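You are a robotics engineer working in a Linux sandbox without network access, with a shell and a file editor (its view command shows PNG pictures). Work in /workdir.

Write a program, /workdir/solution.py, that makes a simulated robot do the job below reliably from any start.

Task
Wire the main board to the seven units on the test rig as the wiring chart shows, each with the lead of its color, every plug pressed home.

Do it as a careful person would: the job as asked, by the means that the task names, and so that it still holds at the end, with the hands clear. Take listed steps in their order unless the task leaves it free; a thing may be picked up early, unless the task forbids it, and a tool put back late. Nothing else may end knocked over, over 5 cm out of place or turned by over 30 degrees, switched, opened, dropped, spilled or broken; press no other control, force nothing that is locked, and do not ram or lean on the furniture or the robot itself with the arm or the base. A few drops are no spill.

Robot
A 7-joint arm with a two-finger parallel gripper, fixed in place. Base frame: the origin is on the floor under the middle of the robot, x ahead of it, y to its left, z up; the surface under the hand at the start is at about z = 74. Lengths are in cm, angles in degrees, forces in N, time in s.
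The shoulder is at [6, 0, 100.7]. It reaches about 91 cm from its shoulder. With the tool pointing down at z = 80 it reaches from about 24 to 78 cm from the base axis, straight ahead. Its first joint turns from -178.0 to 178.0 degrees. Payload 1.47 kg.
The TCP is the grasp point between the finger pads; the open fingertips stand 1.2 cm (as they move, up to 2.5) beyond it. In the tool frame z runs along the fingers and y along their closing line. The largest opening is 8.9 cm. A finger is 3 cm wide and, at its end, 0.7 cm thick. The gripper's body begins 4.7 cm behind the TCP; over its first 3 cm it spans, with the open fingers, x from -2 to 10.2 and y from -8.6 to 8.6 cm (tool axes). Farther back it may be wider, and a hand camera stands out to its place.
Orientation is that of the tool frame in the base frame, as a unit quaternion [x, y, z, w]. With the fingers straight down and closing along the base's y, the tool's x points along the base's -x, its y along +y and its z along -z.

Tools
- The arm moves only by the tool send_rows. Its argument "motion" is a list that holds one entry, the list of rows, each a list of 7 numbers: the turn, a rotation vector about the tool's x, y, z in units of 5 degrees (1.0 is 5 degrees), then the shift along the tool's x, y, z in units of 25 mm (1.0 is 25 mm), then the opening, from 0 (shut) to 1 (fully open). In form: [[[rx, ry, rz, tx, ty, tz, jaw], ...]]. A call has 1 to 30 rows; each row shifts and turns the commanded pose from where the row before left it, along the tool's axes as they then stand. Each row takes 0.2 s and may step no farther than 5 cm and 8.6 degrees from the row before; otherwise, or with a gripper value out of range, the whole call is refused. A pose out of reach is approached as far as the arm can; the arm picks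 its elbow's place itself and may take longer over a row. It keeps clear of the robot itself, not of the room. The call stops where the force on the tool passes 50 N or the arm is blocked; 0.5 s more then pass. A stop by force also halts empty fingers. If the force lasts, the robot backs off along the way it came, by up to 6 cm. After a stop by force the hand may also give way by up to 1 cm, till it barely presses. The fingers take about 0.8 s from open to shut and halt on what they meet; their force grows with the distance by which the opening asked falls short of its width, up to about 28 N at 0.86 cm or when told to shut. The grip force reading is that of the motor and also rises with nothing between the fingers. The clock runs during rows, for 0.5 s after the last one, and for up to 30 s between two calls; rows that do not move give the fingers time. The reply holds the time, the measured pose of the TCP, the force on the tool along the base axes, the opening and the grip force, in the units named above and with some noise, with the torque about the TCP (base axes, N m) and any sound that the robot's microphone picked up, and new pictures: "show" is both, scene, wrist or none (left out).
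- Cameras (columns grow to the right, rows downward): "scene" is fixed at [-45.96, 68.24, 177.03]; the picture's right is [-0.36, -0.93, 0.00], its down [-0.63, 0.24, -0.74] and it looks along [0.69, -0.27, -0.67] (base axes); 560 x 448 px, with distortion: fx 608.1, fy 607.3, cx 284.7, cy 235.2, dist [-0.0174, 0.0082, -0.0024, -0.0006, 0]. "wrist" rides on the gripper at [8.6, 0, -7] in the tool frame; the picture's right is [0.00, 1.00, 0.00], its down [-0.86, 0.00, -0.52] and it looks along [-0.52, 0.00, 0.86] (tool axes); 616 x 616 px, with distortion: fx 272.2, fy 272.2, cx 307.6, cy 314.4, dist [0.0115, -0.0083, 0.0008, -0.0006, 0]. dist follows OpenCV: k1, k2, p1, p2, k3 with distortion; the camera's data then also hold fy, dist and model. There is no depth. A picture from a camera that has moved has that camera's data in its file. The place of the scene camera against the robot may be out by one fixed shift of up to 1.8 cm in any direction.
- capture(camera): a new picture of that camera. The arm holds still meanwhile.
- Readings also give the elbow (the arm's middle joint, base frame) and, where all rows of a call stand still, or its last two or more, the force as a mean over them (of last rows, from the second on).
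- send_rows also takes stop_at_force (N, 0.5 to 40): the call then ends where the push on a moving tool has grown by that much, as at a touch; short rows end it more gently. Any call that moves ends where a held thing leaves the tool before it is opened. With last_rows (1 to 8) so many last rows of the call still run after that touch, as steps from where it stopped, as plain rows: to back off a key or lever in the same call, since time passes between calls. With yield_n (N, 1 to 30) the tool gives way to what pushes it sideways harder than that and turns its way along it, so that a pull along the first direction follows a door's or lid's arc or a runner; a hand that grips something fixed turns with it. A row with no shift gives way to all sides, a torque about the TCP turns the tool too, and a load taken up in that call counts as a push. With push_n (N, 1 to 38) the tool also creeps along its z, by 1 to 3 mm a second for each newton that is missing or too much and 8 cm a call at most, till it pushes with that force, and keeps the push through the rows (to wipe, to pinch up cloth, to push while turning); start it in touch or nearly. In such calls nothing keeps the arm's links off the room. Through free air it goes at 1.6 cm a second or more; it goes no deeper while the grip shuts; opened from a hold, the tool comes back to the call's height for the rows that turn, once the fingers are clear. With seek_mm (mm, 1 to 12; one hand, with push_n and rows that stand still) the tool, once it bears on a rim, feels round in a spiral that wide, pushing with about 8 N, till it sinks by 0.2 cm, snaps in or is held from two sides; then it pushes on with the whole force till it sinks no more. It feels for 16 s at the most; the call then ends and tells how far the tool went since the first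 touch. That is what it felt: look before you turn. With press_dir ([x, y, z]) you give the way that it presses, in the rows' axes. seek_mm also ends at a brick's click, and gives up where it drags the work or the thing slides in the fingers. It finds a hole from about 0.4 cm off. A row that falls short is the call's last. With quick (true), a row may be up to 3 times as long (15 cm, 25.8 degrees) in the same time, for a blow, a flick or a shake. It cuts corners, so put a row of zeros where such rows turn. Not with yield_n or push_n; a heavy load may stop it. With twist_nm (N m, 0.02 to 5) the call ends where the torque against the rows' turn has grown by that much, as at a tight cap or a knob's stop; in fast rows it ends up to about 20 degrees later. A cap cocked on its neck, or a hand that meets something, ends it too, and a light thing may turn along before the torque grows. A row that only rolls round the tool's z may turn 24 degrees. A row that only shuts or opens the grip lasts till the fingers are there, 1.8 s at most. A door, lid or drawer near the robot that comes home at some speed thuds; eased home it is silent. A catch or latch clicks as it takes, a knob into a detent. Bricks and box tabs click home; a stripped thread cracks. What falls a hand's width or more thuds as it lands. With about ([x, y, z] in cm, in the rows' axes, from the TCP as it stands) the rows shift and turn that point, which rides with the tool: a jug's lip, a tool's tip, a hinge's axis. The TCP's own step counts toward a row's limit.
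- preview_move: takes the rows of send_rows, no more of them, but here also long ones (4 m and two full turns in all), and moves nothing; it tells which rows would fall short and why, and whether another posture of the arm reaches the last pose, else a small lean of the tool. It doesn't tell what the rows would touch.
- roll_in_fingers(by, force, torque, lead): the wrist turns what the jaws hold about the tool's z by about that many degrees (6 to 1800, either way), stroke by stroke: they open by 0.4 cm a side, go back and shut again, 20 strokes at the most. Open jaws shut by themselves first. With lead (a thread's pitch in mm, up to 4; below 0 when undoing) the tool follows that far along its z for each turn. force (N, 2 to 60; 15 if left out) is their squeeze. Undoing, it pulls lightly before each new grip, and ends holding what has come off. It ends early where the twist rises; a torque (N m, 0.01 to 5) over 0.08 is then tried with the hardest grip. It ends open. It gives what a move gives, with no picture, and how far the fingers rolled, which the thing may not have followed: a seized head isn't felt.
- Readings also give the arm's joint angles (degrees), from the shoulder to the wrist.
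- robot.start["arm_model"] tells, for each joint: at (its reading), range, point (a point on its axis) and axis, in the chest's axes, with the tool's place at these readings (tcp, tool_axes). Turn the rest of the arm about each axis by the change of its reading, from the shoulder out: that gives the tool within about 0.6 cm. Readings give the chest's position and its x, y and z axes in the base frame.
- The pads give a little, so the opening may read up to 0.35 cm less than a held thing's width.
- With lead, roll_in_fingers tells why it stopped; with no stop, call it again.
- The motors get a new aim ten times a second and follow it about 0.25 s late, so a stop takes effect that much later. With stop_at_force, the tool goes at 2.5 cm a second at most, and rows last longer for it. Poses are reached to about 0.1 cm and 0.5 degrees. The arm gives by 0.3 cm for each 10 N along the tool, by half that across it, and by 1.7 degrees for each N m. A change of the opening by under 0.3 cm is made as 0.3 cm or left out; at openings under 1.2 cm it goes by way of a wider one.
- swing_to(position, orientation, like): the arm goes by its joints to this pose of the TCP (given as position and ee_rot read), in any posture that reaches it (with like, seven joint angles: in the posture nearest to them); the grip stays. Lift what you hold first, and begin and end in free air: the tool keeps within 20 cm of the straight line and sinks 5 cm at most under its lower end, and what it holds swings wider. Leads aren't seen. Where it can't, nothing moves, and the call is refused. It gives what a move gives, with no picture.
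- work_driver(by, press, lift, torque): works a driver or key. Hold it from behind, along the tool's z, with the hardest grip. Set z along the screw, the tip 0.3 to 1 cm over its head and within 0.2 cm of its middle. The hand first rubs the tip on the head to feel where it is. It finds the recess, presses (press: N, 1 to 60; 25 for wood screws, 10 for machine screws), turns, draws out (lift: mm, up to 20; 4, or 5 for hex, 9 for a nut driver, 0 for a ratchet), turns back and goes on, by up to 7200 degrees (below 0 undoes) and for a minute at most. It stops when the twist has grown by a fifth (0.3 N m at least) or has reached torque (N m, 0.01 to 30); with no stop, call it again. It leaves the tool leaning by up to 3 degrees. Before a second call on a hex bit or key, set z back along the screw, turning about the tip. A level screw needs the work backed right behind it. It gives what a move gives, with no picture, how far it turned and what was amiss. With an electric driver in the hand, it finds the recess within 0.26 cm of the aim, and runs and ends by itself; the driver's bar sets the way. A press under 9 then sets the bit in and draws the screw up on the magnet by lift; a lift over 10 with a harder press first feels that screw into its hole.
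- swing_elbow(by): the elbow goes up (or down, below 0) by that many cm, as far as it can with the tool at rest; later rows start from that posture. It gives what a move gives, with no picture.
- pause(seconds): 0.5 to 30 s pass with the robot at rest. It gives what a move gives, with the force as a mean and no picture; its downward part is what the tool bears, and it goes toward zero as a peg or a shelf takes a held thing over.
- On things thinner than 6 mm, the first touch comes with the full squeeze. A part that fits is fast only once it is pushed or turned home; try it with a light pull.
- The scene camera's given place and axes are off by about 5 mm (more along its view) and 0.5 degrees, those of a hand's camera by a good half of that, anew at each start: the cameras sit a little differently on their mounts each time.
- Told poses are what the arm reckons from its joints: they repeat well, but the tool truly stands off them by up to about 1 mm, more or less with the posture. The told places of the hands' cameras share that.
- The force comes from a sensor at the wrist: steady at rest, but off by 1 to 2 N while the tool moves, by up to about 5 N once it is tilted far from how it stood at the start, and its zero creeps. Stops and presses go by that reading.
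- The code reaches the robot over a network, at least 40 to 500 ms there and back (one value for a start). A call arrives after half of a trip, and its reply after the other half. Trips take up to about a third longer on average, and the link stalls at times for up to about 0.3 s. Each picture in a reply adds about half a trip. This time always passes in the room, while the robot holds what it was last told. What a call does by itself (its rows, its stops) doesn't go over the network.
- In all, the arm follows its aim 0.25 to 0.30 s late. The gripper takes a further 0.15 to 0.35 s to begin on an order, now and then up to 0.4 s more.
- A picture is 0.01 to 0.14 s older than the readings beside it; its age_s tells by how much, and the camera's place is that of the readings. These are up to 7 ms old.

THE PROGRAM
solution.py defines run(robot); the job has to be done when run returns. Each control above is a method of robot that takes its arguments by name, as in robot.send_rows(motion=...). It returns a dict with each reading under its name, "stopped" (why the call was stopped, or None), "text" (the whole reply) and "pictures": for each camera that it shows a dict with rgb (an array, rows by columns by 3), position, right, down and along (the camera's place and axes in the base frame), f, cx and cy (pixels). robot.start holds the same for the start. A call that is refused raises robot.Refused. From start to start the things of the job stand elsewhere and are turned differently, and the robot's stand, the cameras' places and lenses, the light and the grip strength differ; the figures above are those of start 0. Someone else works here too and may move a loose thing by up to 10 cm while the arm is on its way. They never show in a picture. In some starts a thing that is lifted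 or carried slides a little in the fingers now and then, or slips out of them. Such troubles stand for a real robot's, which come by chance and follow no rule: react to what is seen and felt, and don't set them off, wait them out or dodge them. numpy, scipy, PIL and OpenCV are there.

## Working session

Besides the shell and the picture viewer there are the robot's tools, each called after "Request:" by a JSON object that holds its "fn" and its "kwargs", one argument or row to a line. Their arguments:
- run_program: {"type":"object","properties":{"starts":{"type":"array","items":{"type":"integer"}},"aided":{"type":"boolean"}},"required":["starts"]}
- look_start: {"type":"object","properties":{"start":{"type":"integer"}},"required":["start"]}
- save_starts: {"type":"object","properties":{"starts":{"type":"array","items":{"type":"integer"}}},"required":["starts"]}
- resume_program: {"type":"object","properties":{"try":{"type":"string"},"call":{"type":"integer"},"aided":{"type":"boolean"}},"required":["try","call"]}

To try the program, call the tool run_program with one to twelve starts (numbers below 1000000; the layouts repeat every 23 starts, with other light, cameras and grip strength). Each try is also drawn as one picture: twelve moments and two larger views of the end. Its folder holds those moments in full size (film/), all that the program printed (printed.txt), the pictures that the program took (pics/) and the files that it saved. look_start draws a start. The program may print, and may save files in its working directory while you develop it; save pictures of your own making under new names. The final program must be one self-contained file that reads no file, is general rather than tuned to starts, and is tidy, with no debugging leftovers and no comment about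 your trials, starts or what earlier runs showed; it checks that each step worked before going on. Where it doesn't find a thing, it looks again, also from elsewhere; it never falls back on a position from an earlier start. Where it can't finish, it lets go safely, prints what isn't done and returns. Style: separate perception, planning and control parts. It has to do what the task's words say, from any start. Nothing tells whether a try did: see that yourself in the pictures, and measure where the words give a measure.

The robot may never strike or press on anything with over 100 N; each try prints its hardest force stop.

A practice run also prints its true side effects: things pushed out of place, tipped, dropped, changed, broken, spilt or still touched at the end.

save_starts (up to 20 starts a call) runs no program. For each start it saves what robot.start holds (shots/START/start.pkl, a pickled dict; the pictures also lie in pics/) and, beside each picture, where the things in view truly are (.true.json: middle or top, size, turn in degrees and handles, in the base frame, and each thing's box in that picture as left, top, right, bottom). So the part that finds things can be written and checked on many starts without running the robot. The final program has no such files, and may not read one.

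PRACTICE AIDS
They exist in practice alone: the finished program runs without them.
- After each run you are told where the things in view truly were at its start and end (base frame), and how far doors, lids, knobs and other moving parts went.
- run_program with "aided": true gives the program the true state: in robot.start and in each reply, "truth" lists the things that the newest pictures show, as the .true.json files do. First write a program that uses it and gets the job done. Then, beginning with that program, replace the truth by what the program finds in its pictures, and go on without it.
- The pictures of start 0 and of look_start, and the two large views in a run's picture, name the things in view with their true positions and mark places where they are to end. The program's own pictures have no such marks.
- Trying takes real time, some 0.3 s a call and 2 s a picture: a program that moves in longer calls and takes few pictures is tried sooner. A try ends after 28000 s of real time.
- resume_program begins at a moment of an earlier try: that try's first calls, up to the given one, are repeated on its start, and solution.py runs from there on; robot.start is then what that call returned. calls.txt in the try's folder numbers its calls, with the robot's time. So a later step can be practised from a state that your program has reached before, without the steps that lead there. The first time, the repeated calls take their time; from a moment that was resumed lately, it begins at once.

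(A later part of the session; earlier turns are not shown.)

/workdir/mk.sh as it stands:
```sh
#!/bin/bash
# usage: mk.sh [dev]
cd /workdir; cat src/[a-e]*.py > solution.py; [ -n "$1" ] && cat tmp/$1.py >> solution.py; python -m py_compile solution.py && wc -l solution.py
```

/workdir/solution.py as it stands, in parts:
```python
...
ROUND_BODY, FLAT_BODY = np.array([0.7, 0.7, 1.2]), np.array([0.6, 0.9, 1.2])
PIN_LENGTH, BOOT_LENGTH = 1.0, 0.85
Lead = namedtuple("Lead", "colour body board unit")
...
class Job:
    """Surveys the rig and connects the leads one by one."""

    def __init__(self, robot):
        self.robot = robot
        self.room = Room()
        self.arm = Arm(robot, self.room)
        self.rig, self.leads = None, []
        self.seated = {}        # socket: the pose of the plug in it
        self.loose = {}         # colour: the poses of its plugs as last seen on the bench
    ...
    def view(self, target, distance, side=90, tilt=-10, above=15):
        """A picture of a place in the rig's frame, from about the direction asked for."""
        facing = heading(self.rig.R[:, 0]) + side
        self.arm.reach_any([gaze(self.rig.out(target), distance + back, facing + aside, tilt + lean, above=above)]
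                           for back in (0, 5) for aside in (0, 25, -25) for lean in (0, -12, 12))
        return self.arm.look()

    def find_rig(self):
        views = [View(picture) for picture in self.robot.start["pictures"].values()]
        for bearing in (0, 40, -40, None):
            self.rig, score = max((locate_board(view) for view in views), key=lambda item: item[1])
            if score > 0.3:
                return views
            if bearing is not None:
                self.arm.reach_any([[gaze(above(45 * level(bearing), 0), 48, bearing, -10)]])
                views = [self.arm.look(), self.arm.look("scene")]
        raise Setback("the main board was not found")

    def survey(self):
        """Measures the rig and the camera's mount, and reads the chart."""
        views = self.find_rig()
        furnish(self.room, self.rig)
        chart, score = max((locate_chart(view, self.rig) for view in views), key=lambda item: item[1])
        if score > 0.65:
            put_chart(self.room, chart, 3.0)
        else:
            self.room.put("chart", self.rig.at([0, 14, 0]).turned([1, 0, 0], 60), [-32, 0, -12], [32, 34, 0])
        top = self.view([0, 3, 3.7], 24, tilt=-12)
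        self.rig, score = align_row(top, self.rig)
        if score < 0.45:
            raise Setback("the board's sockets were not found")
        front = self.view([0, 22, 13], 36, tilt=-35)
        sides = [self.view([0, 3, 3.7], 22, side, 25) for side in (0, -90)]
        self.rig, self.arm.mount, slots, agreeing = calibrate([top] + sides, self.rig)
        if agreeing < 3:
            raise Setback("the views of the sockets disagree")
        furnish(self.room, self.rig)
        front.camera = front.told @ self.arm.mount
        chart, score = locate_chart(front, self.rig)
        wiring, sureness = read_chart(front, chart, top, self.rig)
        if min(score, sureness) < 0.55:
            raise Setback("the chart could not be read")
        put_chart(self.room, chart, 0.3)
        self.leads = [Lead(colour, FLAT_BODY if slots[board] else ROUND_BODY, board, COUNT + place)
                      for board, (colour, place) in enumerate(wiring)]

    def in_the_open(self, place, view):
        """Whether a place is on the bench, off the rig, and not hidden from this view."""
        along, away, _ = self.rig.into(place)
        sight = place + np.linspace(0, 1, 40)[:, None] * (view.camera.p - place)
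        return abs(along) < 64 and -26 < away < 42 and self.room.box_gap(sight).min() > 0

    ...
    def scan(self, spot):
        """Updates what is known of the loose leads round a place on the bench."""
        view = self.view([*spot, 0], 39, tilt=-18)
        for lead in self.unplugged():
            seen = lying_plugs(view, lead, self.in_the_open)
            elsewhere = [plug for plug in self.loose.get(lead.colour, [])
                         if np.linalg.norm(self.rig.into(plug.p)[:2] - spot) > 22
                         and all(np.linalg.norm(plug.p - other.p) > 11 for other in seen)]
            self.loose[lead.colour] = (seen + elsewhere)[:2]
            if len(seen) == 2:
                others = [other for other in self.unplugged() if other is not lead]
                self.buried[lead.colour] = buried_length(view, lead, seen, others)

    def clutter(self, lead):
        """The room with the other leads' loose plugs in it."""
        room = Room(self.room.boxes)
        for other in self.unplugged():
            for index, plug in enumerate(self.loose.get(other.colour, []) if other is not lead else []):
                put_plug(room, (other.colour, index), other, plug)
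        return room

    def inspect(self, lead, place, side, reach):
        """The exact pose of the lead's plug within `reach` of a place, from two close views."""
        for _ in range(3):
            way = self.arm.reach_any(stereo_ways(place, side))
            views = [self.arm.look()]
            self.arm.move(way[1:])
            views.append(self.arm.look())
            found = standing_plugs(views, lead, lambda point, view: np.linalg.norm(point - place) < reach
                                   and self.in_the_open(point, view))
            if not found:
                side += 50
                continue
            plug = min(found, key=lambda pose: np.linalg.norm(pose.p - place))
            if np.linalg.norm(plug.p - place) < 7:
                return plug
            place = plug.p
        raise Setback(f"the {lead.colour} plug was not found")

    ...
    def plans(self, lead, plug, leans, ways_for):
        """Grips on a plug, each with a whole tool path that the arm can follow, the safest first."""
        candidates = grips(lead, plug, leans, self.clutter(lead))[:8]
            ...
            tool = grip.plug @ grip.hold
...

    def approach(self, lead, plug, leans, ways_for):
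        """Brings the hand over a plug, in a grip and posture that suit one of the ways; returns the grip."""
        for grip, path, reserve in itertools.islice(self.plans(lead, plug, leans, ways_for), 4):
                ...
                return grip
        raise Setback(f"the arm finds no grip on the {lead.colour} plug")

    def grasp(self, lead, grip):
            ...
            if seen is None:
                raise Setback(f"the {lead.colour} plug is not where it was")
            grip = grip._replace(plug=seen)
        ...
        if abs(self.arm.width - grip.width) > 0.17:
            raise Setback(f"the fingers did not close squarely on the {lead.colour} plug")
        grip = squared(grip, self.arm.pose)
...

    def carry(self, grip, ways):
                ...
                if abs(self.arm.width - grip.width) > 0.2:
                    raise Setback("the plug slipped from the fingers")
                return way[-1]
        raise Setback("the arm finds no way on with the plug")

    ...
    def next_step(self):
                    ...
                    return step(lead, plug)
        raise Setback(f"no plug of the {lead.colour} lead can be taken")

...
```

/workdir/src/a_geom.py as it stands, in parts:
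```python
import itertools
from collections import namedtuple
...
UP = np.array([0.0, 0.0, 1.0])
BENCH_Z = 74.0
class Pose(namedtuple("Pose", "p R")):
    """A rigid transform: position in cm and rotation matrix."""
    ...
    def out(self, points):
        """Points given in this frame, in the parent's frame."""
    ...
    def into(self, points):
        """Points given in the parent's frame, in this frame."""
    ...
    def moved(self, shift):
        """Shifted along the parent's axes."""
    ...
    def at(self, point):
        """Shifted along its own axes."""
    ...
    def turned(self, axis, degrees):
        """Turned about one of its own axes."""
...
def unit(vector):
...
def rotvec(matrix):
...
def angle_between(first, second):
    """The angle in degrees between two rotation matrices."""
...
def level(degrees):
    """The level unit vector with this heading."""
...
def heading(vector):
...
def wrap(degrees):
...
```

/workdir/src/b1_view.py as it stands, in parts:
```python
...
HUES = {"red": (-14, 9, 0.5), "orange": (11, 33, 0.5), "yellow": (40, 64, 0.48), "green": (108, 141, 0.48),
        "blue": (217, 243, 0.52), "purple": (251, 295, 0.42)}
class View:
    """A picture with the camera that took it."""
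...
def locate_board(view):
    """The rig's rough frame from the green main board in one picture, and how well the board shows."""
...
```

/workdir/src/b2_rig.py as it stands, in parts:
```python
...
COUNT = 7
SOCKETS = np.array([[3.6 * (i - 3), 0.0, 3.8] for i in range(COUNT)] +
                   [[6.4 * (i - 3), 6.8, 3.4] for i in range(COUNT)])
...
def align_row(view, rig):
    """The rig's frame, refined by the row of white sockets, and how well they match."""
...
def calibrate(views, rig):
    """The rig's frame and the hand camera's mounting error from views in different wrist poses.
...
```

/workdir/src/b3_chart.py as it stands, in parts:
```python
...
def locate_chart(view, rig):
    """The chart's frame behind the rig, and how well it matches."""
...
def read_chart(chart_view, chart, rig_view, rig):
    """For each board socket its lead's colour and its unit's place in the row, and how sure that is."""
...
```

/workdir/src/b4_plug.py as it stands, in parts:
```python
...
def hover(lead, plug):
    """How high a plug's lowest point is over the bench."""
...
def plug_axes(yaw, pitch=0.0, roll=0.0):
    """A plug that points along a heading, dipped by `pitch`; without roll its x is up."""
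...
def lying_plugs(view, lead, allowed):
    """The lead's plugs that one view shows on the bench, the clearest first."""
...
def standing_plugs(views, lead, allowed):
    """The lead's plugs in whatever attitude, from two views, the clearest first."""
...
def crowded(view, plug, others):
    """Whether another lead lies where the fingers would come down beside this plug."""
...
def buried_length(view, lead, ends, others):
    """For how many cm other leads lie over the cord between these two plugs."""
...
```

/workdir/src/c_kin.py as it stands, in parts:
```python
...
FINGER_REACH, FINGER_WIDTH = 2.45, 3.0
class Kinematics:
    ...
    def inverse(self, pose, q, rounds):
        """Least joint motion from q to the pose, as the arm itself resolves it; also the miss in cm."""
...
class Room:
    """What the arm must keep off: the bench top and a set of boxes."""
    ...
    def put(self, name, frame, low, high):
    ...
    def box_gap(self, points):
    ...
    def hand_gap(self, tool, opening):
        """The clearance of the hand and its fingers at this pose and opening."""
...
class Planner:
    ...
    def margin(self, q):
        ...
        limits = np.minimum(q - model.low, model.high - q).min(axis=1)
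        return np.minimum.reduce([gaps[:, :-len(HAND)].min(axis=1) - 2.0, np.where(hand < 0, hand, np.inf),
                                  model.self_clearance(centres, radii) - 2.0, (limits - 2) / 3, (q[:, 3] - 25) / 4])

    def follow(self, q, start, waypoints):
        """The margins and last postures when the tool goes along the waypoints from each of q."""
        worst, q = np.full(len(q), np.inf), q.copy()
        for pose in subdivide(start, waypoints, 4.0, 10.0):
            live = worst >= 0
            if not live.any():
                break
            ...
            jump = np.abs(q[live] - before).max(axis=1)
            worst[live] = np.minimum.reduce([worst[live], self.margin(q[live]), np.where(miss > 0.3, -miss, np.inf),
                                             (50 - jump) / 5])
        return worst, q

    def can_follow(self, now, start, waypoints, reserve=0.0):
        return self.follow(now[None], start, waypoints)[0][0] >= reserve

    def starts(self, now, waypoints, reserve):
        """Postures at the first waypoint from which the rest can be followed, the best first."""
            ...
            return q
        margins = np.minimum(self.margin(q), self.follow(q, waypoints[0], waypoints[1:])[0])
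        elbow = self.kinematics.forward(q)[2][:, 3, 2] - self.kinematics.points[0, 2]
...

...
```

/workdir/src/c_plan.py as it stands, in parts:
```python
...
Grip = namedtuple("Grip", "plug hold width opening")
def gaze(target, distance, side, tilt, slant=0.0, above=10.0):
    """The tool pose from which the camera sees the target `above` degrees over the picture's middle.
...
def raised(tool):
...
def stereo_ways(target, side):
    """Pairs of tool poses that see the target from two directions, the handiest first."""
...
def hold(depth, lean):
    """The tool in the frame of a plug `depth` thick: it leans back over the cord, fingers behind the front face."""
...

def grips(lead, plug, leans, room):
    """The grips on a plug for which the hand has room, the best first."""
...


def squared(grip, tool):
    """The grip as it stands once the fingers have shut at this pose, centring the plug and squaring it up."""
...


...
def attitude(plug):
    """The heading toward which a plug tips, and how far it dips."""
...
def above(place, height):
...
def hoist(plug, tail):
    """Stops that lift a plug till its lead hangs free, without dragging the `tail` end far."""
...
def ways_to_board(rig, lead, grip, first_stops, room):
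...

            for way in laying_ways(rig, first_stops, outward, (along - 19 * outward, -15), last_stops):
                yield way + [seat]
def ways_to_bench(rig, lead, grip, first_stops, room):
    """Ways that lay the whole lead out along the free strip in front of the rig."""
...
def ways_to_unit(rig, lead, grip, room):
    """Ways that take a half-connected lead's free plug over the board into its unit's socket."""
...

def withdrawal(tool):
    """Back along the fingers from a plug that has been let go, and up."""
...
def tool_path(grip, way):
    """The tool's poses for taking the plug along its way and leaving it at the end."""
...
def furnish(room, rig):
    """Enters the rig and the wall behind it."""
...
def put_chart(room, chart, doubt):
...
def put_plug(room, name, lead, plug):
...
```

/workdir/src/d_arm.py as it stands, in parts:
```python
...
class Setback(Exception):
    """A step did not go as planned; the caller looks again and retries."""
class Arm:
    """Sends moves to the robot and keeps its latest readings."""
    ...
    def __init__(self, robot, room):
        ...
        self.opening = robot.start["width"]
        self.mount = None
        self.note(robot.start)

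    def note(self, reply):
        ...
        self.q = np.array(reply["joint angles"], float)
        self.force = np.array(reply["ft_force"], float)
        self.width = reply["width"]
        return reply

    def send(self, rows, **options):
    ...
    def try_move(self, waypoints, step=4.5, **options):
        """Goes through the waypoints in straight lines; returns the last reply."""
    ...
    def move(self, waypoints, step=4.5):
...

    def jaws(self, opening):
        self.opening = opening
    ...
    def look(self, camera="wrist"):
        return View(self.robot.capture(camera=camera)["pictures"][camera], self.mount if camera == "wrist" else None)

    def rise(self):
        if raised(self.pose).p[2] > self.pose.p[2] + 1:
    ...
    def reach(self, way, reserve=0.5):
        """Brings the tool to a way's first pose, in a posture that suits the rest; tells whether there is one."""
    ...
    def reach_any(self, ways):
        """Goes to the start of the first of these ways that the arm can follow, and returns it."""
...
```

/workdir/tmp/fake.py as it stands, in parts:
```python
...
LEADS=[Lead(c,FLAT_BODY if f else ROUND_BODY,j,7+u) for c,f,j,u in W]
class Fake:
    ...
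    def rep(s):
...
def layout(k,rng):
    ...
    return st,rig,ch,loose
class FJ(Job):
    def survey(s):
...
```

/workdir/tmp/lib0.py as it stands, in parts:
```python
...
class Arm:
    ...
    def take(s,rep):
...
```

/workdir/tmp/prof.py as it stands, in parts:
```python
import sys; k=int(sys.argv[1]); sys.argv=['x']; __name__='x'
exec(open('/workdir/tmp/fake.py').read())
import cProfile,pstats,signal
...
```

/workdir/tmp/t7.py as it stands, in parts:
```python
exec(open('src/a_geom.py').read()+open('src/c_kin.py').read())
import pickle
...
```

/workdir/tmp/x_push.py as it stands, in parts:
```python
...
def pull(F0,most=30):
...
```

```bash
cd /workdir && python - <<'E'
s=open('src/c_plan.py').read()
a=s.index('def grips('); b=s.index('def squared(')
s=s[:a]+'''def grips(lead, plug, leans, room, floor):
    """The grips on a plug for which the hand has room, the best first. The fingers stay `floor` over the bench."""
    found = []
    for quarter, twist, (rank, lean) in itertools.product(range(4), (0, 12, -12, 25, -25), enumerate(leans)):
        depth, width = 2 * np.roll(lead.body[:2], quarter)
        frame = plug.turned(UP, 90 * quarter + twist)
        relative = hold(depth, lean)
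        slope = abs(frame.R[2, 1])
        if (frame @ relative).R[2, 2] > -0.25 or slope > 0.6 or frame.R[2, 0] < -0.3:
            continue
        for play, least in itertools.product((1.6, 0.9), (-0.5, 0.0, 0.3)):
            tips = (frame @ relative).out([[x, y * (width + play + 1.4) / 2, FINGER_REACH] for x in (-1.5, 1.5) for y in (-1, 1)])
            lift = max((BENCH_Z + floor - tips[:, 2].min()) / max(frame.R[2, 0], 0.4), least)
            grip = Grip(frame, relative.moved([lift, 0, 0]), width, width + play)
            if lift < floor + 0.25 and room.hand_gap(frame @ grip.hold, grip.opening) > 0.05:
                found.append((0.3 * rank + abs(twist) / 10 + max(lift, 4 * lift) + 2 * slope + (play < 1), grip))
                break
    return [grip for _, grip in sorted(found, key=lambda item: item[0])]


'''+s[b:]
s=s.replace("(along - 19 * outward, -15), last_stops)","(along - 18 * outward, -17), last_stops)")
s=s.replace('''def withdrawal(tool):''','''def pressing_pose(seat, grip):
    """The tool's pose for the push: the plug tips back a little, which sets the gripped patch right over its pin."""
    tip = (ROUND_BODY[2] + PIN_LENGTH) * UP
    return seat.at(tip).turned([0, 1, 0], 3).at(-tip) @ grip.hold


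def pecks():
    """Offsets along the plug's x and y at which its pin is tried on a socket, the likeliest first."""
    spots = [(0.2 * (along + across % 2 / 2), 0.17 * across) for along in range(-3, 4) for across in range(-2, 3)]
    return sorted(spots, key=lambda spot: np.hypot(spot[0], 1.3 * spot[1]))[:23]


def withdrawal(tool):''')
open('src/c_plan.py','w').write(s)
s=open('src/c_kin.py').read()
s=s.replace('''    def follow(self, q, start, waypoints):
        """The margins and last postures when the tool goes along the waypoints from each of q."""''','''    def follow(self, q, start, waypoints):
        """The margins when the tool goes along the waypoints from each of the postures q."""''')
s=s.replace("live = worst >= 0\n","live = worst >= -2\n").replace("np.where(miss > 0.3, -miss, np.inf)","np.where(miss > 0.3, -9, np.inf)")
s=s.replace("        return worst, q\n","        return worst\n").replace("self.follow(now[None], start, waypoints)[0][0]","self.follow(now[None], start, waypoints)[0]").replace("waypoints[1:])[0])","waypoints[1:]))")
s=s.replace("np.where(hand < 0, hand, np.inf)","np.where(hand < 0, hand - 2, np.inf)")
open('src/c_kin.py','w').write(s)
s=open('src/d_arm.py').read()
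s=s.replace('''        self.mount = None
        self.note(robot.start)''','''        self.sounds = ""
        self.note(robot.start)''')
s=s.replace('''        self.force = np.array(reply["ft_force"], float)
        self.width = reply["width"]
''','''        self.width = reply["width"]
        self.sounds += str(reply.get("heard") or "")
''')
a=s.index('    def jaws('); b=s.index('    def rise(')
s=s[:a]+'''    def nudge(self, shift):
        """Shifts the commanded pose, which differs from the true one under load; returns the force felt then."""
        reply = self.send([np.r_[0, 0, 0, self.pose.R.T @ shift / 2.5]] + [np.zeros(6)] * 3)
        if reply["stopped"]:
            raise Setback(f"the arm was stopped: {reply['stopped']}")
        return np.array(reply.get("mean force", reply["ft_force"]), float)

    def jaws(self, opening):
        self.opening = opening
        self.send([np.zeros(6)] * 2)

    def picture(self, camera="wrist"):
        reply = self.robot.capture(camera=camera)
        self.sounds += str(reply.get("heard") or "")
        return reply["pictures"][camera]

    def press(self, tool, toward, most):
        """Pushes a held plug straight down toward the tool pose, step by step, and eases off again.

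        Sideways forces are given way to, except along `toward`, where the plug could buckle in the fingers.
        Returns how far it sank after the first touch; a push that sinks nothing ends early."""
        start, commanded, force = self.pose.p, np.zeros(3), np.zeros(3)
        rest, heard, touch, sunk = self.nudge(np.zeros(3)), len(self.sounds), None, 0.0
        while force[2] < (most if sunk > 0.07 else 16) and "snap" not in self.sounds[heard:] and commanded[2] > -4:
            step = 0.02 * force * [1, 1, 0] - 0.25 * UP
            if sunk < 0.3:
                step -= toward * (toward @ (step + 0.8 * (self.pose.p - tool.p)))
            commanded += step
            force = self.nudge(step) - rest
            if touch is None and force[2] > 2.5:
                touch = self.pose.p[2]
            sunk = 0.0 if touch is None else touch - self.pose.p[2]
            if self.pose.p[2] < tool.p[2] - 0.8:
                break
        self.nudge(self.pose.p - start - commanded)
        return sunk

    def holds_fast(self):
        """Whether the held plug stands a light pull."""
        rest, height, pulled, force = self.nudge(np.zeros(3)), self.pose.p[2], 0.0, 0.0
        while force < 4.0 and pulled < 0.6:
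            pulled += 0.12
            force = (rest - self.nudge(0.12 * UP))[2]
        fast = force >= 4.0 and self.pose.p[2] < height + 0.15
        self.nudge(-pulled * UP)
        return fast

'''+s[b:]
open('src/d_arm.py','w').write(s)
E
cat > src/e_job.py <<'E'


# ---------------------------------------------------------------- control: the job

# Places on the bench, in the rig's frame, over which loose leads are looked for.
SIDES, STRIP = ((-36, 6), (36, 6)), (0, -10)
SEARCH_SPOTS = SIDES + (STRIP, (-48, -8), (48, -8), (-44, 24), (44, 24))
# How far the tool leans from square to the plug, in order of preference.
PLUGGING_LEANS, CARRYING_LEANS = (68, 62, 74, 56, 50), (20, 0, 40, 60)
# How high the fingers stay over the bench: as low as they can, or clear of a cord beside the plug.
LOW, OVER_CORDS = 0.17, 0.55
MOST_SETBACKS = 9

Sighting = namedtuple("Sighting", "pose crowded")


class Record:
    """What is known of one lead."""

    def __init__(self):
        self.plugs = []         # sightings of its plugs on the bench
        self.buried = 0.0       # how much of its cord lies under others
        self.tries = 0          # failed tries at its present step
        self.setbacks = 0       # failed tries in all


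class Bench:
    """Looks at the bench and keeps what is known of it."""

    def __init__(self, arm, room):
        self.arm, self.room = arm, room
        self.rig, self.mount, self.leads = None, None, []
        self.seated = {}        # socket: the pose of the plug in it
        self.records = {colour: Record() for colour in (*HUES, "white")}

    def look(self):
        return View(self.arm.picture(), self.mount, self.rig)

    def view(self, target, distance, side=90, tilt=-10, above=15):
        """A picture of a place in the rig's frame, from about the direction asked for."""
        facing = heading(self.rig.R[:, 0]) + side
        self.arm.reach_any([gaze(self.rig.out(target), distance + back, facing + aside, tilt + lean, above=above)]
                           for back in (0, 5) for aside in (0, 25, -25) for lean in (0, -12, 12))
        return self.look()

    def find_rig(self, views):
        """Finds the rig and the chart roughly, in these views or else in new ones."""
        for bearing in (0, 40, -40, None):
            self.rig, score = max([(locate_board(view)) for view in views] + [(None, 0)], key=lambda item: item[1])
            if score > 0.3:
                break
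            if bearing is None:
                raise Setback("the main board was not found")
            self.arm.reach_any([[gaze(above(45 * level(bearing), 0), 48, bearing, -10)]])
            views = [View(self.arm.picture(camera)) for camera in ("wrist", "scene")]
        furnish(self.room, self.rig)
        chart, score = max((locate_chart(view, self.rig) for view in views), key=lambda item: item[1])
        if score > 0.65:
            put_chart(self.room, chart, 3.0)
        else:
            self.room.put("chart", self.rig.at([0, 14, 0]).turned([1, 0, 0], 60), [-32, 0, -12], [32, 34, 0])

    def survey(self, views, aside):
        """Measures the rig and the camera's mount, and reads the chart; `aside` shifts the viewpoints."""
        self.find_rig(views)
        top = self.view([aside, 3, 3.7], 24, tilt=-12 + aside)
        self.rig, score = align_row(top, self.rig)
        if score < 0.4:
            raise Setback("the board's sockets were not found")
        front = self.view([aside, 22, 13], 36 - abs(aside) / 2, tilt=-35)
        sides = [self.view([0, 3, 3.7], 22, side + 3 * aside, 25) for side in (0, -90)]
        self.rig, self.mount, slots, agreeing = calibrate([top] + sides, self.rig)
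        if agreeing < 3:
            raise Setback("the views of the sockets disagree")
        furnish(self.room, self.rig)
        front.camera = front.told @ self.mount
        chart, score = locate_chart(front, self.rig)
        wiring, sureness = read_chart(front, chart, top, self.rig)
        if score < 0.55 or sureness < 0.2:
            raise Setback("the chart could not be read")
        put_chart(self.room, chart, 0.3)
        self.leads = [Lead(colour, FLAT_BODY if slots[board] + slots[COUNT + place] > 0 else ROUND_BODY, board, COUNT + place)
                      for board, (colour, place) in enumerate(wiring)]

    def in_the_open(self, place, view):
        """Whether a place is on the bench, off the rig, and not hidden from this view."""
        along, away, _ = self.rig.into(place)
        sight = place + np.linspace(0, 1, 40)[:, None] * (view.camera.p - place)
        return abs(along) < 64 and -26 < away < 42 and self.room.box_gap(sight).min() > 0

    def ends(self, lead):
        """The sockets in which the lead's plugs are seated."""
        return [socket for socket in (lead.board, lead.unit) if socket in self.seated]

    def loose(self, but=None):
        return [lead for lead in self.leads if not self.ends(lead) and lead is not but]

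    def scan(self, spot):
        """Updates what is known of the loose leads round a place on the bench."""
        view = self.view([*spot, 0], 39, tilt=-18)
        for lead in self.loose():
            record, others = self.records[lead.colour], self.loose(but=lead)
            seen = lying_plugs(view, lead, self.in_the_open)
            elsewhere = [plug for plug in record.plugs if np.linalg.norm(self.rig.into(plug.pose.p)[:2] - spot) > 22
                         and all(np.linalg.norm(plug.pose.p - pose.p) > 11 for pose in seen)]
            record.plugs = ([Sighting(pose, crowded(view, pose, others)) for pose in seen] + elsewhere)[:2]
            if len(seen) == 2:
                record.buried = buried_length(view, lead, seen, others)

    def search(self, lead):
        """Looks for a loose lead anew: where it was last seen, in front of the rig, then all over the bench."""
        record = self.records[lead.colour]
        last = [self.rig.into(plug.pose.p)[:2] for plug in record.plugs]
        spots = sorted(SEARCH_SPOTS, key=lambda spot: np.linalg.norm(np.mean(last, axis=0) - spot) if last else spot != STRIP)
        record.plugs, record.buried = [], 0.0
        for count, spot in enumerate(dict.fromkeys([spots[0], STRIP] + spots)):
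            with contextlib.suppress(Setback):
                self.scan(spot)
            if len(record.plugs) >= (1 if count else 2):
                return
        raise Setback(f"the {lead.colour} lead was not found")

    def inspect(self, lead, place, side, reach):
        """The exact pose of the lead's plug within `reach` of a place, from two close views."""
        for _ in range(3):
            way = self.arm.reach_any(stereo_ways(place, side))
            views = [self.look()]
            self.arm.move(way[1:])
            views.append(self.look())
            found = standing_plugs(views, lead, lambda point, view: np.linalg.norm(point - place) < reach
                                   and self.in_the_open(point, view))
            if not found:
                side += 50
                continue
            plug = min(found, key=lambda pose: np.linalg.norm(pose.p - place))
            if np.linalg.norm(plug.p - place) < 8:
                return plug
            place = plug.p
        raise Setback(f"the {lead.colour} plug was not found")

    def clutter(self, lead):
        """The room with the other leads' loose plugs in it."""
        room = Room(self.room.boxes)
        for other in self.loose(but=lead):
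            for index, plug in enumerate(self.records[other.colour].plugs):
                put_plug(room, (other.colour, index), other, plug.pose)
        return room

    def tail(self, lead, plug):
        """Where a loose lead's other plug is."""
        others = [other.pose.p for other in self.records[lead.colour].plugs if np.linalg.norm(other.pose.p - plug.p) > 11]
        return others[0] if others else plug.out([0, 0, -28])

    def enter(self, lead, socket, plug):
        self.seated[socket] = plug
        put_plug(self.room, socket, lead, plug)

    def strike(self, socket):
        del self.seated[socket], self.room.boxes[socket]

    def check(self):
        for side, tilt in ((90, -35), (60, -30), (120, -30), (90, 0)):
            self.view([0, 3, 5], 27, side, tilt)


class Hand:
    """Takes, carries, plugs in and lets go of one plug at a time."""

    def __init__(self, arm, bench):
        self.arm, self.bench = arm, bench
        self.grip = None        # while a plug is in the fingers
        self.trail = []         # the tool's poses since it took the plug off the bench

    def plans(self, lead, plug, leans, floor, ways_for):
        """Grips on a plug, each with a whole tool path that the arm can follow, the safest first."""
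        candidates = grips(lead, plug, leans, self.bench.clutter(lead), floor)[:10]
        for reserve, grip in itertools.product((1.5, 0.4), candidates):
            tool = grip.plug @ grip.hold
            if not len(self.arm.planner.starts(self.arm.q, [tool.moved(8 * UP), tool], reserve)):
                continue
            for way in itertools.islice(ways_for(grip), 5):
                path = [tool.moved(8 * UP), tool] + tool_path(grip, way)
                if len(self.arm.planner.starts(self.arm.q, [raised(tool)] + path, reserve)):
                    yield grip, path, reserve

    def approach(self, lead, plug, leans, floor, ways_for):
        """Brings the hand over a plug, in a grip and posture that suit one of the ways; returns the grip."""
        for grip, path, reserve in itertools.islice(self.plans(lead, plug, leans, floor, ways_for), 4):
            self.arm.opening = grip.opening
            if self.arm.reach(path, reserve):
                return grip
        raise Setback(f"the arm finds no grip on the {lead.colour} plug")

    def grasp(self, lead, grip):
        """Closes in on a plug on the bench, following it if it has shifted, and takes it."""
        for height in (2.4, 0.0):
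            self.arm.move([(grip.plug @ grip.hold).moved(height * UP)], step=2.0 if height else 1.0)
            seen = follow_plug(self.bench.look(), lead, grip.plug, grip.width)
            if seen is None:
                raise Setback(f"the {lead.colour} plug is not where it was")
            grip = grip._replace(plug=seen)
        offset = (grip.plug @ grip.hold).inverse() @ self.arm.pose
        if np.linalg.norm(offset.p) > 0.2 or angle_between(offset.R, np.eye(3)) > 6:
            self.arm.move([grip.plug @ grip.hold])
        self.shut(lead, grip, 0.17)
        self.trail = [self.arm.pose]

    def shut(self, lead, grip, tolerance):
        self.arm.jaws(0)
        if not -0.17 < self.arm.width - grip.width < tolerance:
            raise Setback(f"the fingers did not close squarely on the {lead.colour} plug")
        self.grip = squared(grip, self.arm.pose)._replace(width=grip.width)

    def carry(self, ways):
        """Takes the held plug along a way that the arm can follow, to just over its end, and returns that end."""
        ways = list(ways)
        for reserve, way in itertools.product((0.0, -1.5), ways):
            path = tool_path(self.grip, way)
            if self.arm.planner.can_follow(self.arm.q, self.arm.pose, path, reserve):
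                self.arm.move(path[:1], step=2.0)
                self.arm.move(path[1:len(way) - 1])
                self.trail += path[:len(way) - 1]
                if not self.holding():
                    raise Setback("the plug slipped from the fingers")
                return way[-1]
        raise Setback("the arm finds no way on with the plug")

    def holding(self):
        return self.grip is not None and self.arm.width > self.grip.width - 0.25

    def press_home(self, seat):
        """Tries the held plug's pin on the socket till it sinks in, and pushes till the plug is fast."""
        tool = pressing_pose(seat, self.grip)
        self.arm.move([tool.moved(UP * (PIN_LENGTH + 1.0))], step=2.5)
        self.arm.try_move([tool.moved(UP * 0.3)], step=0.16, stop_at_force=3)
        clear = UP * (self.arm.pose.p[2] - tool.p[2] + 0.3)
        for offset in pecks():
            aim = tool.moved(seat.R[:, :2] @ offset)
            self.arm.move([self.arm.pose.moved(UP * (aim.p + clear - self.arm.pose.p)), aim.moved(clear)])
            heard = len(self.arm.sounds)
            sunk = self.arm.press(aim, seat.R[:, 0], 30)
            if "snap" in self.arm.sounds[heard:] or (sunk > 0.6 and self.arm.holds_fast()):
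                return
            if sunk > 0.3 or not self.holding():
                break
        raise Setback("the plug did not go home")

    def let_go(self):
        """Opens the fingers and draws them back along their length."""
        self.arm.jaws(self.arm.width + 0.8)
        self.grip = None
        self.arm.move(withdrawal(self.arm.pose), step=3.0)

    def set_down(self, tool):
        """Lowers the held plug onto the bench, lets go and lifts the hand."""
        self.arm.try_move([tool], step=0.5, stop_at_force=4)
        self.lift_off()

    def lift_off(self):
        self.arm.jaws(max(self.arm.width, min(self.arm.width + 1.6, 3.4)))
        self.grip = None
        self.arm.move([self.arm.pose.moved(3 * UP), raised(self.arm.pose.moved(3 * UP))], step=3.0)

    def recover(self):
        """After a setback: a held plug goes back where it came from, and the hand goes up."""
        with contextlib.suppress(Setback):
            if self.holding() and len(self.trail) > 1:
                self.arm.move([self.arm.pose.moved(2 * UP)], step=1.0)
                self.arm.move(self.trail[:0:-1])
                return self.set_down(self.trail[0])
        with contextlib.suppress(Setback):
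            self.lift_off()


class Job:
    """Surveys the rig and connects the leads one by one."""

    def __init__(self, robot):
        self.start_views = [View(picture) for picture in robot.start["pictures"].values()]
        self.room = Room()
        self.arm = Arm(robot, self.room)
        self.bench = Bench(self.arm, self.room)
        self.hand = Hand(self.arm, self.bench)

    def plug_in(self, lead, socket, ways_for):
        seat = self.hand.carry(ways_for(self.hand.grip))
        self.hand.press_home(seat)
        self.hand.trail = []
        self.bench.enter(lead, socket, seat)
        self.hand.let_go()

    def lay_out(self, lead, ways_for):
        """Lays the held lead out in front of the rig, from where either plug is easy to take."""
        self.hand.set_down(self.hand.carry(ways_for(self.hand.grip)) @ self.hand.grip.hold)
        self.bench.records[lead.colour].plugs = []
        self.bench.search(lead)

    def connect_board(self, lead):
        """Plugs a loose lead into the board, or lays it out first where neither plug can go there directly."""
        bench, record = self.bench, self.bench.records[lead.colour]
        if record.tries or not record.plugs:
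            bench.search(lead)
        plugs = sorted(record.plugs, key=lambda plug: (plug.crowded, -plug.pose.R[:, 2] @ plug.pose.p))
        options = [(PLUGGING_LEANS, LOW, ways_to_board), (CARRYING_LEANS, LOW, ways_to_bench)]
        if record.tries % 3 == 2:
            options, plugs = [(CARRYING_LEANS, OVER_CORDS, ways_to_bench)], plugs[::-1 if record.tries % 2 else 1]
        for (leans, floor, ways_to), plug in itertools.product(options, plugs):
            def ways_for(grip):
                return ways_to(bench.rig, lead, grip, hoist(grip.plug, bench.tail(lead, grip.plug)), self.room)

            if any(self.hand.plans(lead, plug.pose, leans, floor, ways_for)):
                pose = bench.inspect(lead, plug.pose.p, heading(plug.pose.R[:, 2]) + 30 * (record.tries % 3), 12)
                self.hand.grasp(lead, self.hand.approach(lead, pose, leans, floor, ways_for))
                if ways_to is ways_to_bench:
                    return self.lay_out(lead, ways_for)
                return self.plug_in(lead, lead.board, ways_for)
        raise Setback(f"no plug of the {lead.colour} lead can be taken")

    def connect_unit(self, lead):
        """Takes the free plug of a lead that is in the board to its unit."""
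        bench = self.bench

        def ways_for(grip):
            return ways_to_unit(bench.rig, lead, grip, self.room)

        outward = np.sign(bench.seated[lead.board].R[:, 0] @ bench.rig.R[:, 0] + np.sign(SOCKETS[lead.board, 0]) * 2)
        place = bench.rig.out([SOCKETS[lead.board, 0] - 15 * outward, -13, 1])
        side = heading(place - bench.seated[lead.board].p) + 40 * (bench.records[lead.colour].tries % 3)
        pose = bench.inspect(lead, place, side, 26)
        self.hand.grasp(lead, self.hand.approach(lead, pose, PLUGGING_LEANS, LOW, ways_for))
        self.plug_in(lead, lead.unit, ways_for)

    def start_over(self, lead, socket):
        """Pulls a half-connected lead out again and lays it out in front of the rig."""
        bench, plug = self.bench, self.bench.seated[socket]

        def ways_for(grip):
            return ways_to_bench(bench.rig, lead, grip, [(above(grip.plug.p, 14), *attitude(grip.plug))], self.room)

        bench.strike(socket)
        try:
            grip = self.hand.approach(lead, plug, PLUGGING_LEANS, LOW, ways_for)
            self.arm.move([grip.plug @ grip.hold], step=1.5)
            self.hand.shut(lead, grip, 0.6)
        except Setback:
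            bench.enter(lead, socket, plug)
            raise
        self.hand.trail = []
        self.lay_out(lead, ways_for)

    def next_lead(self):
        """A half-connected lead first; then one that lies on top and free, the flat plugs before the round."""
        def order(lead):
            record = self.bench.records[lead.colour]
            return (not self.bench.ends(lead), record.tries // 3, record.buried > 0.25,
                    any(plug.crowded for plug in record.plugs), lead.body is not FLAT_BODY, abs(SOCKETS[lead.unit, 0]))

        return min((lead for lead in self.unfinished() if self.bench.records[lead.colour].setbacks < MOST_SETBACKS),
                   key=order, default=None)

    def unfinished(self):
        return [lead for lead in self.bench.leads if len(self.bench.ends(lead)) < 2]

    def advance(self, lead):
        """Takes the lead one step further."""
        bench, record = self.bench, self.bench.records[lead.colour]
        ends = bench.ends(lead)
        if not ends:
            self.connect_board(lead)
        elif ends == [lead.board] and record.tries % 3 < 2:
            self.connect_unit(lead)
        else:
            self.start_over(lead, ends[0])

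    def connect_all(self):
        bench, stale = self.bench, set(SIDES)
        while (lead := self.next_lead()) is not None:
            record = bench.records[lead.colour]
            if stale and not bench.ends(lead):
                with contextlib.suppress(Setback):
                    bench.scan(stale.pop())
                continue
            places = [bench.rig.into(plug.pose.p)[0] for plug in record.plugs] if not bench.ends(lead) else []
            stale |= {side for side in SIDES if any(abs(along - side[0]) < 18 for along in places)}
            try:
                self.advance(lead)
                record.tries = 0
            except Setback as setback:
                print(f"{lead.colour} lead: {setback}")
                record.tries += 1
                record.setbacks += 1
                self.hand.recover()

    def work(self):
        for aside in (0, 5, -5, 9):
            try:
                self.bench.survey(self.start_views if aside in (0, 5) else [], aside)
                break
            except Setback as setback:
                print(setback)
        else:
            return print("Not done: no lead is connected.")
        self.connect_all()
        self.bench.check()
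        for lead in self.unfinished():
            print(f"Not done: the {lead.colour} lead from J{lead.board + 1}.")


def run(robot):
    Job(robot).work()
E
sed -i 's/^import itertools$/import contextlib\nimport itertools/' src/a_geom.py
cat > tmp/dev.py <<'E'


# ---- practice instrumentation (never part of the final file)
import pickle as _pk, time as _time
np.set_printoptions(precision=2,suppress=True,linewidth=220)
_S=dict(t=0,truth=[],job=None,n=0,call=0,press=None)
def _ypr(R):
    z=R[:,2]; y=heading(z); p=-np.degrees(np.arcsin(z[2])); r=heading((plug_axes(y,p).T@R)[:,0]); return np.array([y,p,r]).round(0)
def _pl(P):
    r=_S['job'].bench.rig; P=r.inverse()@P; return f'{P.p.round(1)} {_ypr(P.R)}'
def _log(*a):
    s=f"[{_S['call']} {_S['t']:.0f}s] "+' '.join(str(x) for x in a)
    open('log.txt','a').write(s+'\n')
def _truth(colour,P):
    c=[t for t in _S['truth'] if t['name']==colour+' plug']
    if not c: return ''
    t=min(c,key=lambda t:np.linalg.norm(t['centre']-P.p)); y=_ypr(P.R)
    return f"| err {P.into(t['centre'])} dpitch {90-t['tilt']-y[1]:.0f}"
class _Rob:
    def __init__(s,r): s.r=r; s.start=r.start; s.Refused=r.Refused
    def __getattr__(s,n):
        def f(**k):
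            _S['call']+=1
            try: rep=getattr(s.r,n)(**k)
            except s.r.Refused as e:
                _log('REFUSED',n,str(e)[:150],np.round(k.get('like',[]))); raise
            _S['t']=rep.get('time',_S['t']); _S['last']=rep
            if rep.get('truth') is not None and rep.get('pictures'): _S['truth']=rep['truth']
            if n=='capture':
                _S['n']+=1; p=dict(rep['pictures'][k['camera']]); p['rgb']=cv2.imencode('.png',p['rgb'])[1]
                j=_S['job']; b=j.bench; _pk.dump(dict(pic=p,truth=rep.get('truth'),mount=b.mount and tuple(b.mount),rig=b.rig and tuple(b.rig),tool=tuple(j.arm.pose),
                    seated={k:tuple(v) for k,v in b.seated.items()},grip=j.hand.grip and (tuple(j.hand.grip.hold),j.hand.grip.width)),open(f"v{_S['call']:03d}.pkl",'wb'))
            elif n=='swing_to':
                off=np.abs(np.array(rep['joint angles'])-k['like']).max().round()
                if off>12 or rep.get('stopped'): _log('  swing',np.round(k['like']),'off',off,rep.get('stopped'))
            if _S['press'] is not None and 'mean force' in rep: _S['press'].append((rep['position'][2],rep['mean force'][2],rep.get('heard') or ''))
            elif (rep.get('stopped') and 'stop_at_force' not in k) or rep.get('heard'):
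                _log('  >',(rep.get('stopped') or '')[:110],'heard',rep.get('heard'),'F',rep.get('ft_force'),'w',rep.get('width'))
            return rep
        return f
def _wrap(cls,name,pre=None,post=None):
    g=getattr(cls,name)
    def f(self,*a,**k):
        if pre: pre(self,*a,**k)
        try: r=g(self,*a,**k)
        except Setback as e:
            _S['press']=None
            if not getattr(e,'_l',0): e._l=1; _log('SETBACK',name,str(e)[:200],'w',_S['job'].arm.width,'q',_S['job'].arm.q.round())
            raise
        if post: post(self,r,*a,**k)
        return r
    setattr(cls,name,f)
def _gr(g): return f'lean {np.degrees(np.arctan2(g.hold.R[2,2],-g.hold.R[0,2])):.0f} w {g.width:.1f} open {g.opening:.1f} tipx {g.hold.out([-1.5,0,FINGER_REACH])[0]:.2f}'
def _inhand(self):
    if 'truth' in _S['last'] or _LOOK: self.bench.look(); return _truth(_S['lead'].colour,self.arm.pose@self.grip.hold.inverse())
    return ''
_LOOK=True
def _pressed(s,r,tool,*a):
    P=_S['press']; _S['press']=None; _log('   press',' '.join(f'{z-tool.p[2]:.2f}/{f-P[0][1]:.0f}{h}' for z,f,h in P[1:-1]))
_wrap(Bench,'survey',post=lambda s,r,*a:_log('rig',s.rig.p,round(heading(s.rig.R[:,0]),1),'mount',s.mount.p,np.degrees(rotvec(s.mount.R)),'grip',_S['last'].get('gripper_force'),''.join(f'{l.colour[0]}{l.unit-7}{"f" if l.body is FLAT_BODY else ""} ' for l in s.leads)))
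_wrap(Bench,'scan',post=lambda s,r,spot:_log('scan',spot,' '.join(l.colour+':'+''.join('(%.0f,%.0f%s)'%(*s.rig.into(p.pose.p)[:2],'c'*int(p.crowded)) for p in s.records[l.colour].plugs)+(f'b{s.records[l.colour].buried:.1f}' if s.records[l.colour].buried>.05 else '') for l in s.loose() if any(np.linalg.norm(s.rig.into(p.pose.p)[:2]-spot)<30 for p in s.records[l.colour].plugs))))
_wrap(Bench,'inspect',post=lambda s,r,lead,*a:_log('  inspect',lead.colour,_pl(r),f'h {hover(lead,r):.1f}',_truth(lead.colour,r)))
_wrap(Bench,'search'); _wrap(Bench,'check',post=lambda s,r:_log('check',r)); _wrap(Hand,'approach')
_wrap(Hand,'grasp',post=lambda s,r,lead,g:_log('  grasped',_gr(s.grip),'width',s.arm.width,'N',_S['last'].get('gripper_force'),_truth(lead.colour,s.grip.plug)))
_wrap(Hand,'carry',post=lambda s,r,w:_log('  carried side',round(attitude(s.bench.rig.inverse()@r)[0]),'w',s.arm.width,_inhand(s)))
_wrap(Arm,'press',pre=lambda *a:_S.update(press=[]),post=_pressed)
_wrap(Arm,'holds_fast',post=lambda s,r:_log('   holds',r))
_wrap(Hand,'press_home',post=lambda s,r,seat:_log('  HOME off',seat.into((s.arm.pose@s.grip.hold.inverse()).out([0,0,2.1]))-[0,0,2.1]))
for _n in ('connect_board','connect_unit','start_over','lay_out'): _wrap(Job,_n,pre=lambda s,lead,*a,_n=_n:(_S.update(lead=lead),_log('==',_n,lead.colour)))
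def run(robot):
    job=Job(_Rob(robot)); _S['job']=job; t=_time.process_time()
    try: job.work()
    finally:
        _log('end',sorted(job.bench.seated),'sounds',job.arm.sounds,'cpu',round(_time.process_time()-t)); print('seated',len(job.bench.seated),'time',_S['t'])
E
python - <<'E'
s=open('/workdir/tmp/fake.py').read()
a=s.index('class FJ(Job)')
s=s[:a]+'''def survey(s,*a):
    s.rig=T[1]; furnish(s.room,s.rig); put_chart(s.room,T[2],3.0)
    s.view([0, 3, 3.7], 24, tilt=-12); s.view([0, 22, 13], 36, tilt=-35); [s.view([0, 3, 3.7], 22, side, 25) for side in (0, -90)]
    put_chart(s.room,T[2],.3); s.leads=LEADS
    for c,P in T[3].items(): s.records[c].plugs=[Sighting(p,False) for p in P]
def scan(s,spot):
    s.view([*spot,0],39,tilt=-18)
    for c,P in T[3].items(): s.records[c].plugs=[Sighting(p,False) for p in P]
def inspect(s,lead,place,side,reach):
    way=s.arm.reach_any(stereo_ways(place,side)); s.arm.move(way[1:])
    if lead.board in s.seated:
        r=rng; pitch=r.uniform(0,30); P=Pose(place+[r.normal(0,1.5),r.normal(0,1.5),0],plug_axes(heading(place-s.seated[lead.board].p)+r.normal(0,20),pitch,r.uniform(0,180) if pitch>12 else 90*r.integers(2)))
        return P.moved(-UP*hover(lead,P))
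    P=min(T[3][lead.colour],key=lambda p:np.linalg.norm(p.p-place)); return P.moved(-UP*hover(lead,P))
Bench.survey,Bench.scan,Bench.inspect=survey,scan,inspect
_shut,_carry=Hand.shut,Hand.carry
def shut(s,lead,grip,t): f.grip=grip.width; s.lead=lead; _shut(s,lead,grip,t)
def carry(s,ways):
    e=_carry(s,ways); l=s.lead; grip=s.grip
    if e.p[2]<77: T[3][l.colour]=[e.moved([0,0,-.15]),e.at([0,0,-28]).turned([1,0,0],180).moved([0,0,-.15])]
    out.append(f"{l.colour[:3]}{'B' if l.board in s.bench.seated else 'A' if e.p[2]>77 else 'R'}:{np.degrees(np.arctan2(grip.hold.R[2,2],-grip.hold.R[0,2])):.0f}/{wrap(attitude(s.bench.rig.inverse()@e)[0]):.0f}"); return e
Hand.shut,Hand.carry=shut,carry
follow_plug=lambda v,l,p,w:p
Bench.look=lambda s:None
if __name__=='__main__':
  for k in map(int,sys.argv[1:]):
    rng=np.random.default_rng(k); T=layout(k%12,rng); f=Fake(T[0]); f.grip=0; j=Job(f); t=time.time(); out=[]
    try: j.work()
    except Setback as e: print('!!',e)
    print(k,'seated',len(j.bench.seated),f'sim {f.t:.0f} real {time.time()-t:.0f} swings {f.nsw} q4 {f.maxq4:.0f}',' '.join(out),flush=True)
'''
open('/workdir/tmp/fake.py','w').write(s)
E
./mk.sh dev; export OMP_NUM_THREADS=1 OPENBLAS_NUM_THREADS=1; (python tmp/fake.py 0 1 2 3 4 5 > tmp/f1.txt 2>&1 & python tmp/fake.py 6 7 8 9 10 11 > tmp/f2.txt 2>&1; wait); cat tmp/f1.txt tmp/f2.txt
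```

```text
1627 solution.py
0 seated 14 sim 614 real 13 swings 36 q4 165 purA:68/-180 purB:56/-180 whiA:68/0 whiB:68/-90 greA:68/0 greB:68/-180 yelA:68/0 yelB:68/-90 bluA:68/-180 bluB:68/-90 oraA:68/0 oraB:62/-90 redA:62/-180 redB:50/-90
1 seated 14 sim 586 real 12 swings 36 q4 168 purA:68/-180 purB:68/0 whiA:50/0 whiB:68/-180 greA:68/0 greB:50/-90 yelA:68/0 yelB:68/-90 bluA:68/-180 bluB:68/-90 oraA:68/0 oraB:68/-90 redA:68/-180 redB:68/-90
2 seated 14 sim 599 real 17 swings 45 q4 165 purA:68/-180 purB:68/-90 whiA:68/0 whiB:62/-180 greA:68/0 greB:56/0 yelA:50/0 yelB:62/-90 bluA:68/-180 bluB:62/-90 oraA:68/0 oraB:62/-90 redA:62/-180 redB:50/-90
3 seated 14 sim 598 real 13 swings 41 q4 165 purA:68/-180 purB:56/0 whiA:62/0 whiB:62/-180 greA:68/0 greB:68/-90 yelA:50/0 yelB:68/-90 bluA:68/-180 bluB:68/-90 oraA:68/0 oraB:68/-90 redA:68/-180 redB:68/-90
4 seated 14 sim 636 real 16 swings 46 q4 162 purA:68/-180 purB:68/-90 whiA:68/0 whiB:62/-180 greA:68/0 greB:68/-90 yelR:20/0 yelA:68/0 yelB:68/-90 bluA:68/-180 bluB:62/-90 oraA:68/0 oraB:68/-90 redA:68/-180 redB:68/-90
5 seated 14 sim 638 real 19 swings 48 q4 168 purA:68/-180 purB:68/-90 whiR:20/-180 whiA:68/0 whiB:68/-180 greA:68/0 greB:62/-180 yelA:68/0 yelB:68/-90 bluA:68/-180 bluB:62/-90 oraA:68/0 oraB:68/-90 redA:68/-180 redB:56/-90
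6 seated 14 sim 602 real 14 swings 39 q4 159 purA:68/-180 purB:68/0 whiA:56/0 whiB:62/-90 greA:68/0 greB:68/0 yelA:68/0 yelB:62/-90 bluA:68/-180 bluB:68/-90 oraA:50/0 oraB:50/-90 redA:68/-180 redB:68/-90
7 seated 14 sim 597 real 13 swings 46 q4 158 purA:68/-180 purB:62/0 whiA:62/0 whiB:68/-90 greA:68/0 greB:62/-180 yelA:68/0 yelB:68/-90 bluA:68/-180 bluB:56/-90 oraA:68/0 oraB:68/-90 redA:68/-180 redB:62/-90
8 seated 14 sim 640 real 19 swings 52 q4 165 purA:68/-180 purB:68/0 whiA:50/0 whiB:68/-180 greR:20/-180 greA:68/0 greB:68/-180 yelA:68/0 yelB:68/-90 bluA:68/-180 bluB:50/-90 oraA:68/0 oraB:62/-90 redA:68/-180 redB:68/-90
9 seated 14 sim 603 real 13 swings 44 q4 160 purA:68/-180 purB:68/0 whiA:62/0 whiB:68/-180 greA:68/0 greB:50/-90 yelA:68/0 yelB:62/-90 bluA:68/-180 bluB:56/-90 oraA:68/0 oraB:68/-90 redA:68/-180 redB:68/-90
10 seated 14 sim 594 real 12 swings 41 q4 169 purA:68/-180 purB:68/0 whiA:50/0 whiB:62/-90 greA:68/0 greB:62/-180 yelA:68/0 yelB:50/-90 bluA:68/-180 bluB:68/-90 oraA:68/0 oraB:68/-60 redA:68/-180 redB:68/-90
11 seated 14 sim 598 real 11 swings 41 q4 166 purA:68/-180 purB:68/-90 whiA:68/0 whiB:62/-180 greA:68/0 greB:68/-90 yelA:68/0 yelB:62/-90 bluA:68/-180 bluB:50/-90 oraA:68/0 oraB:68/-90 redA:50/-180 redB:68/-90
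```

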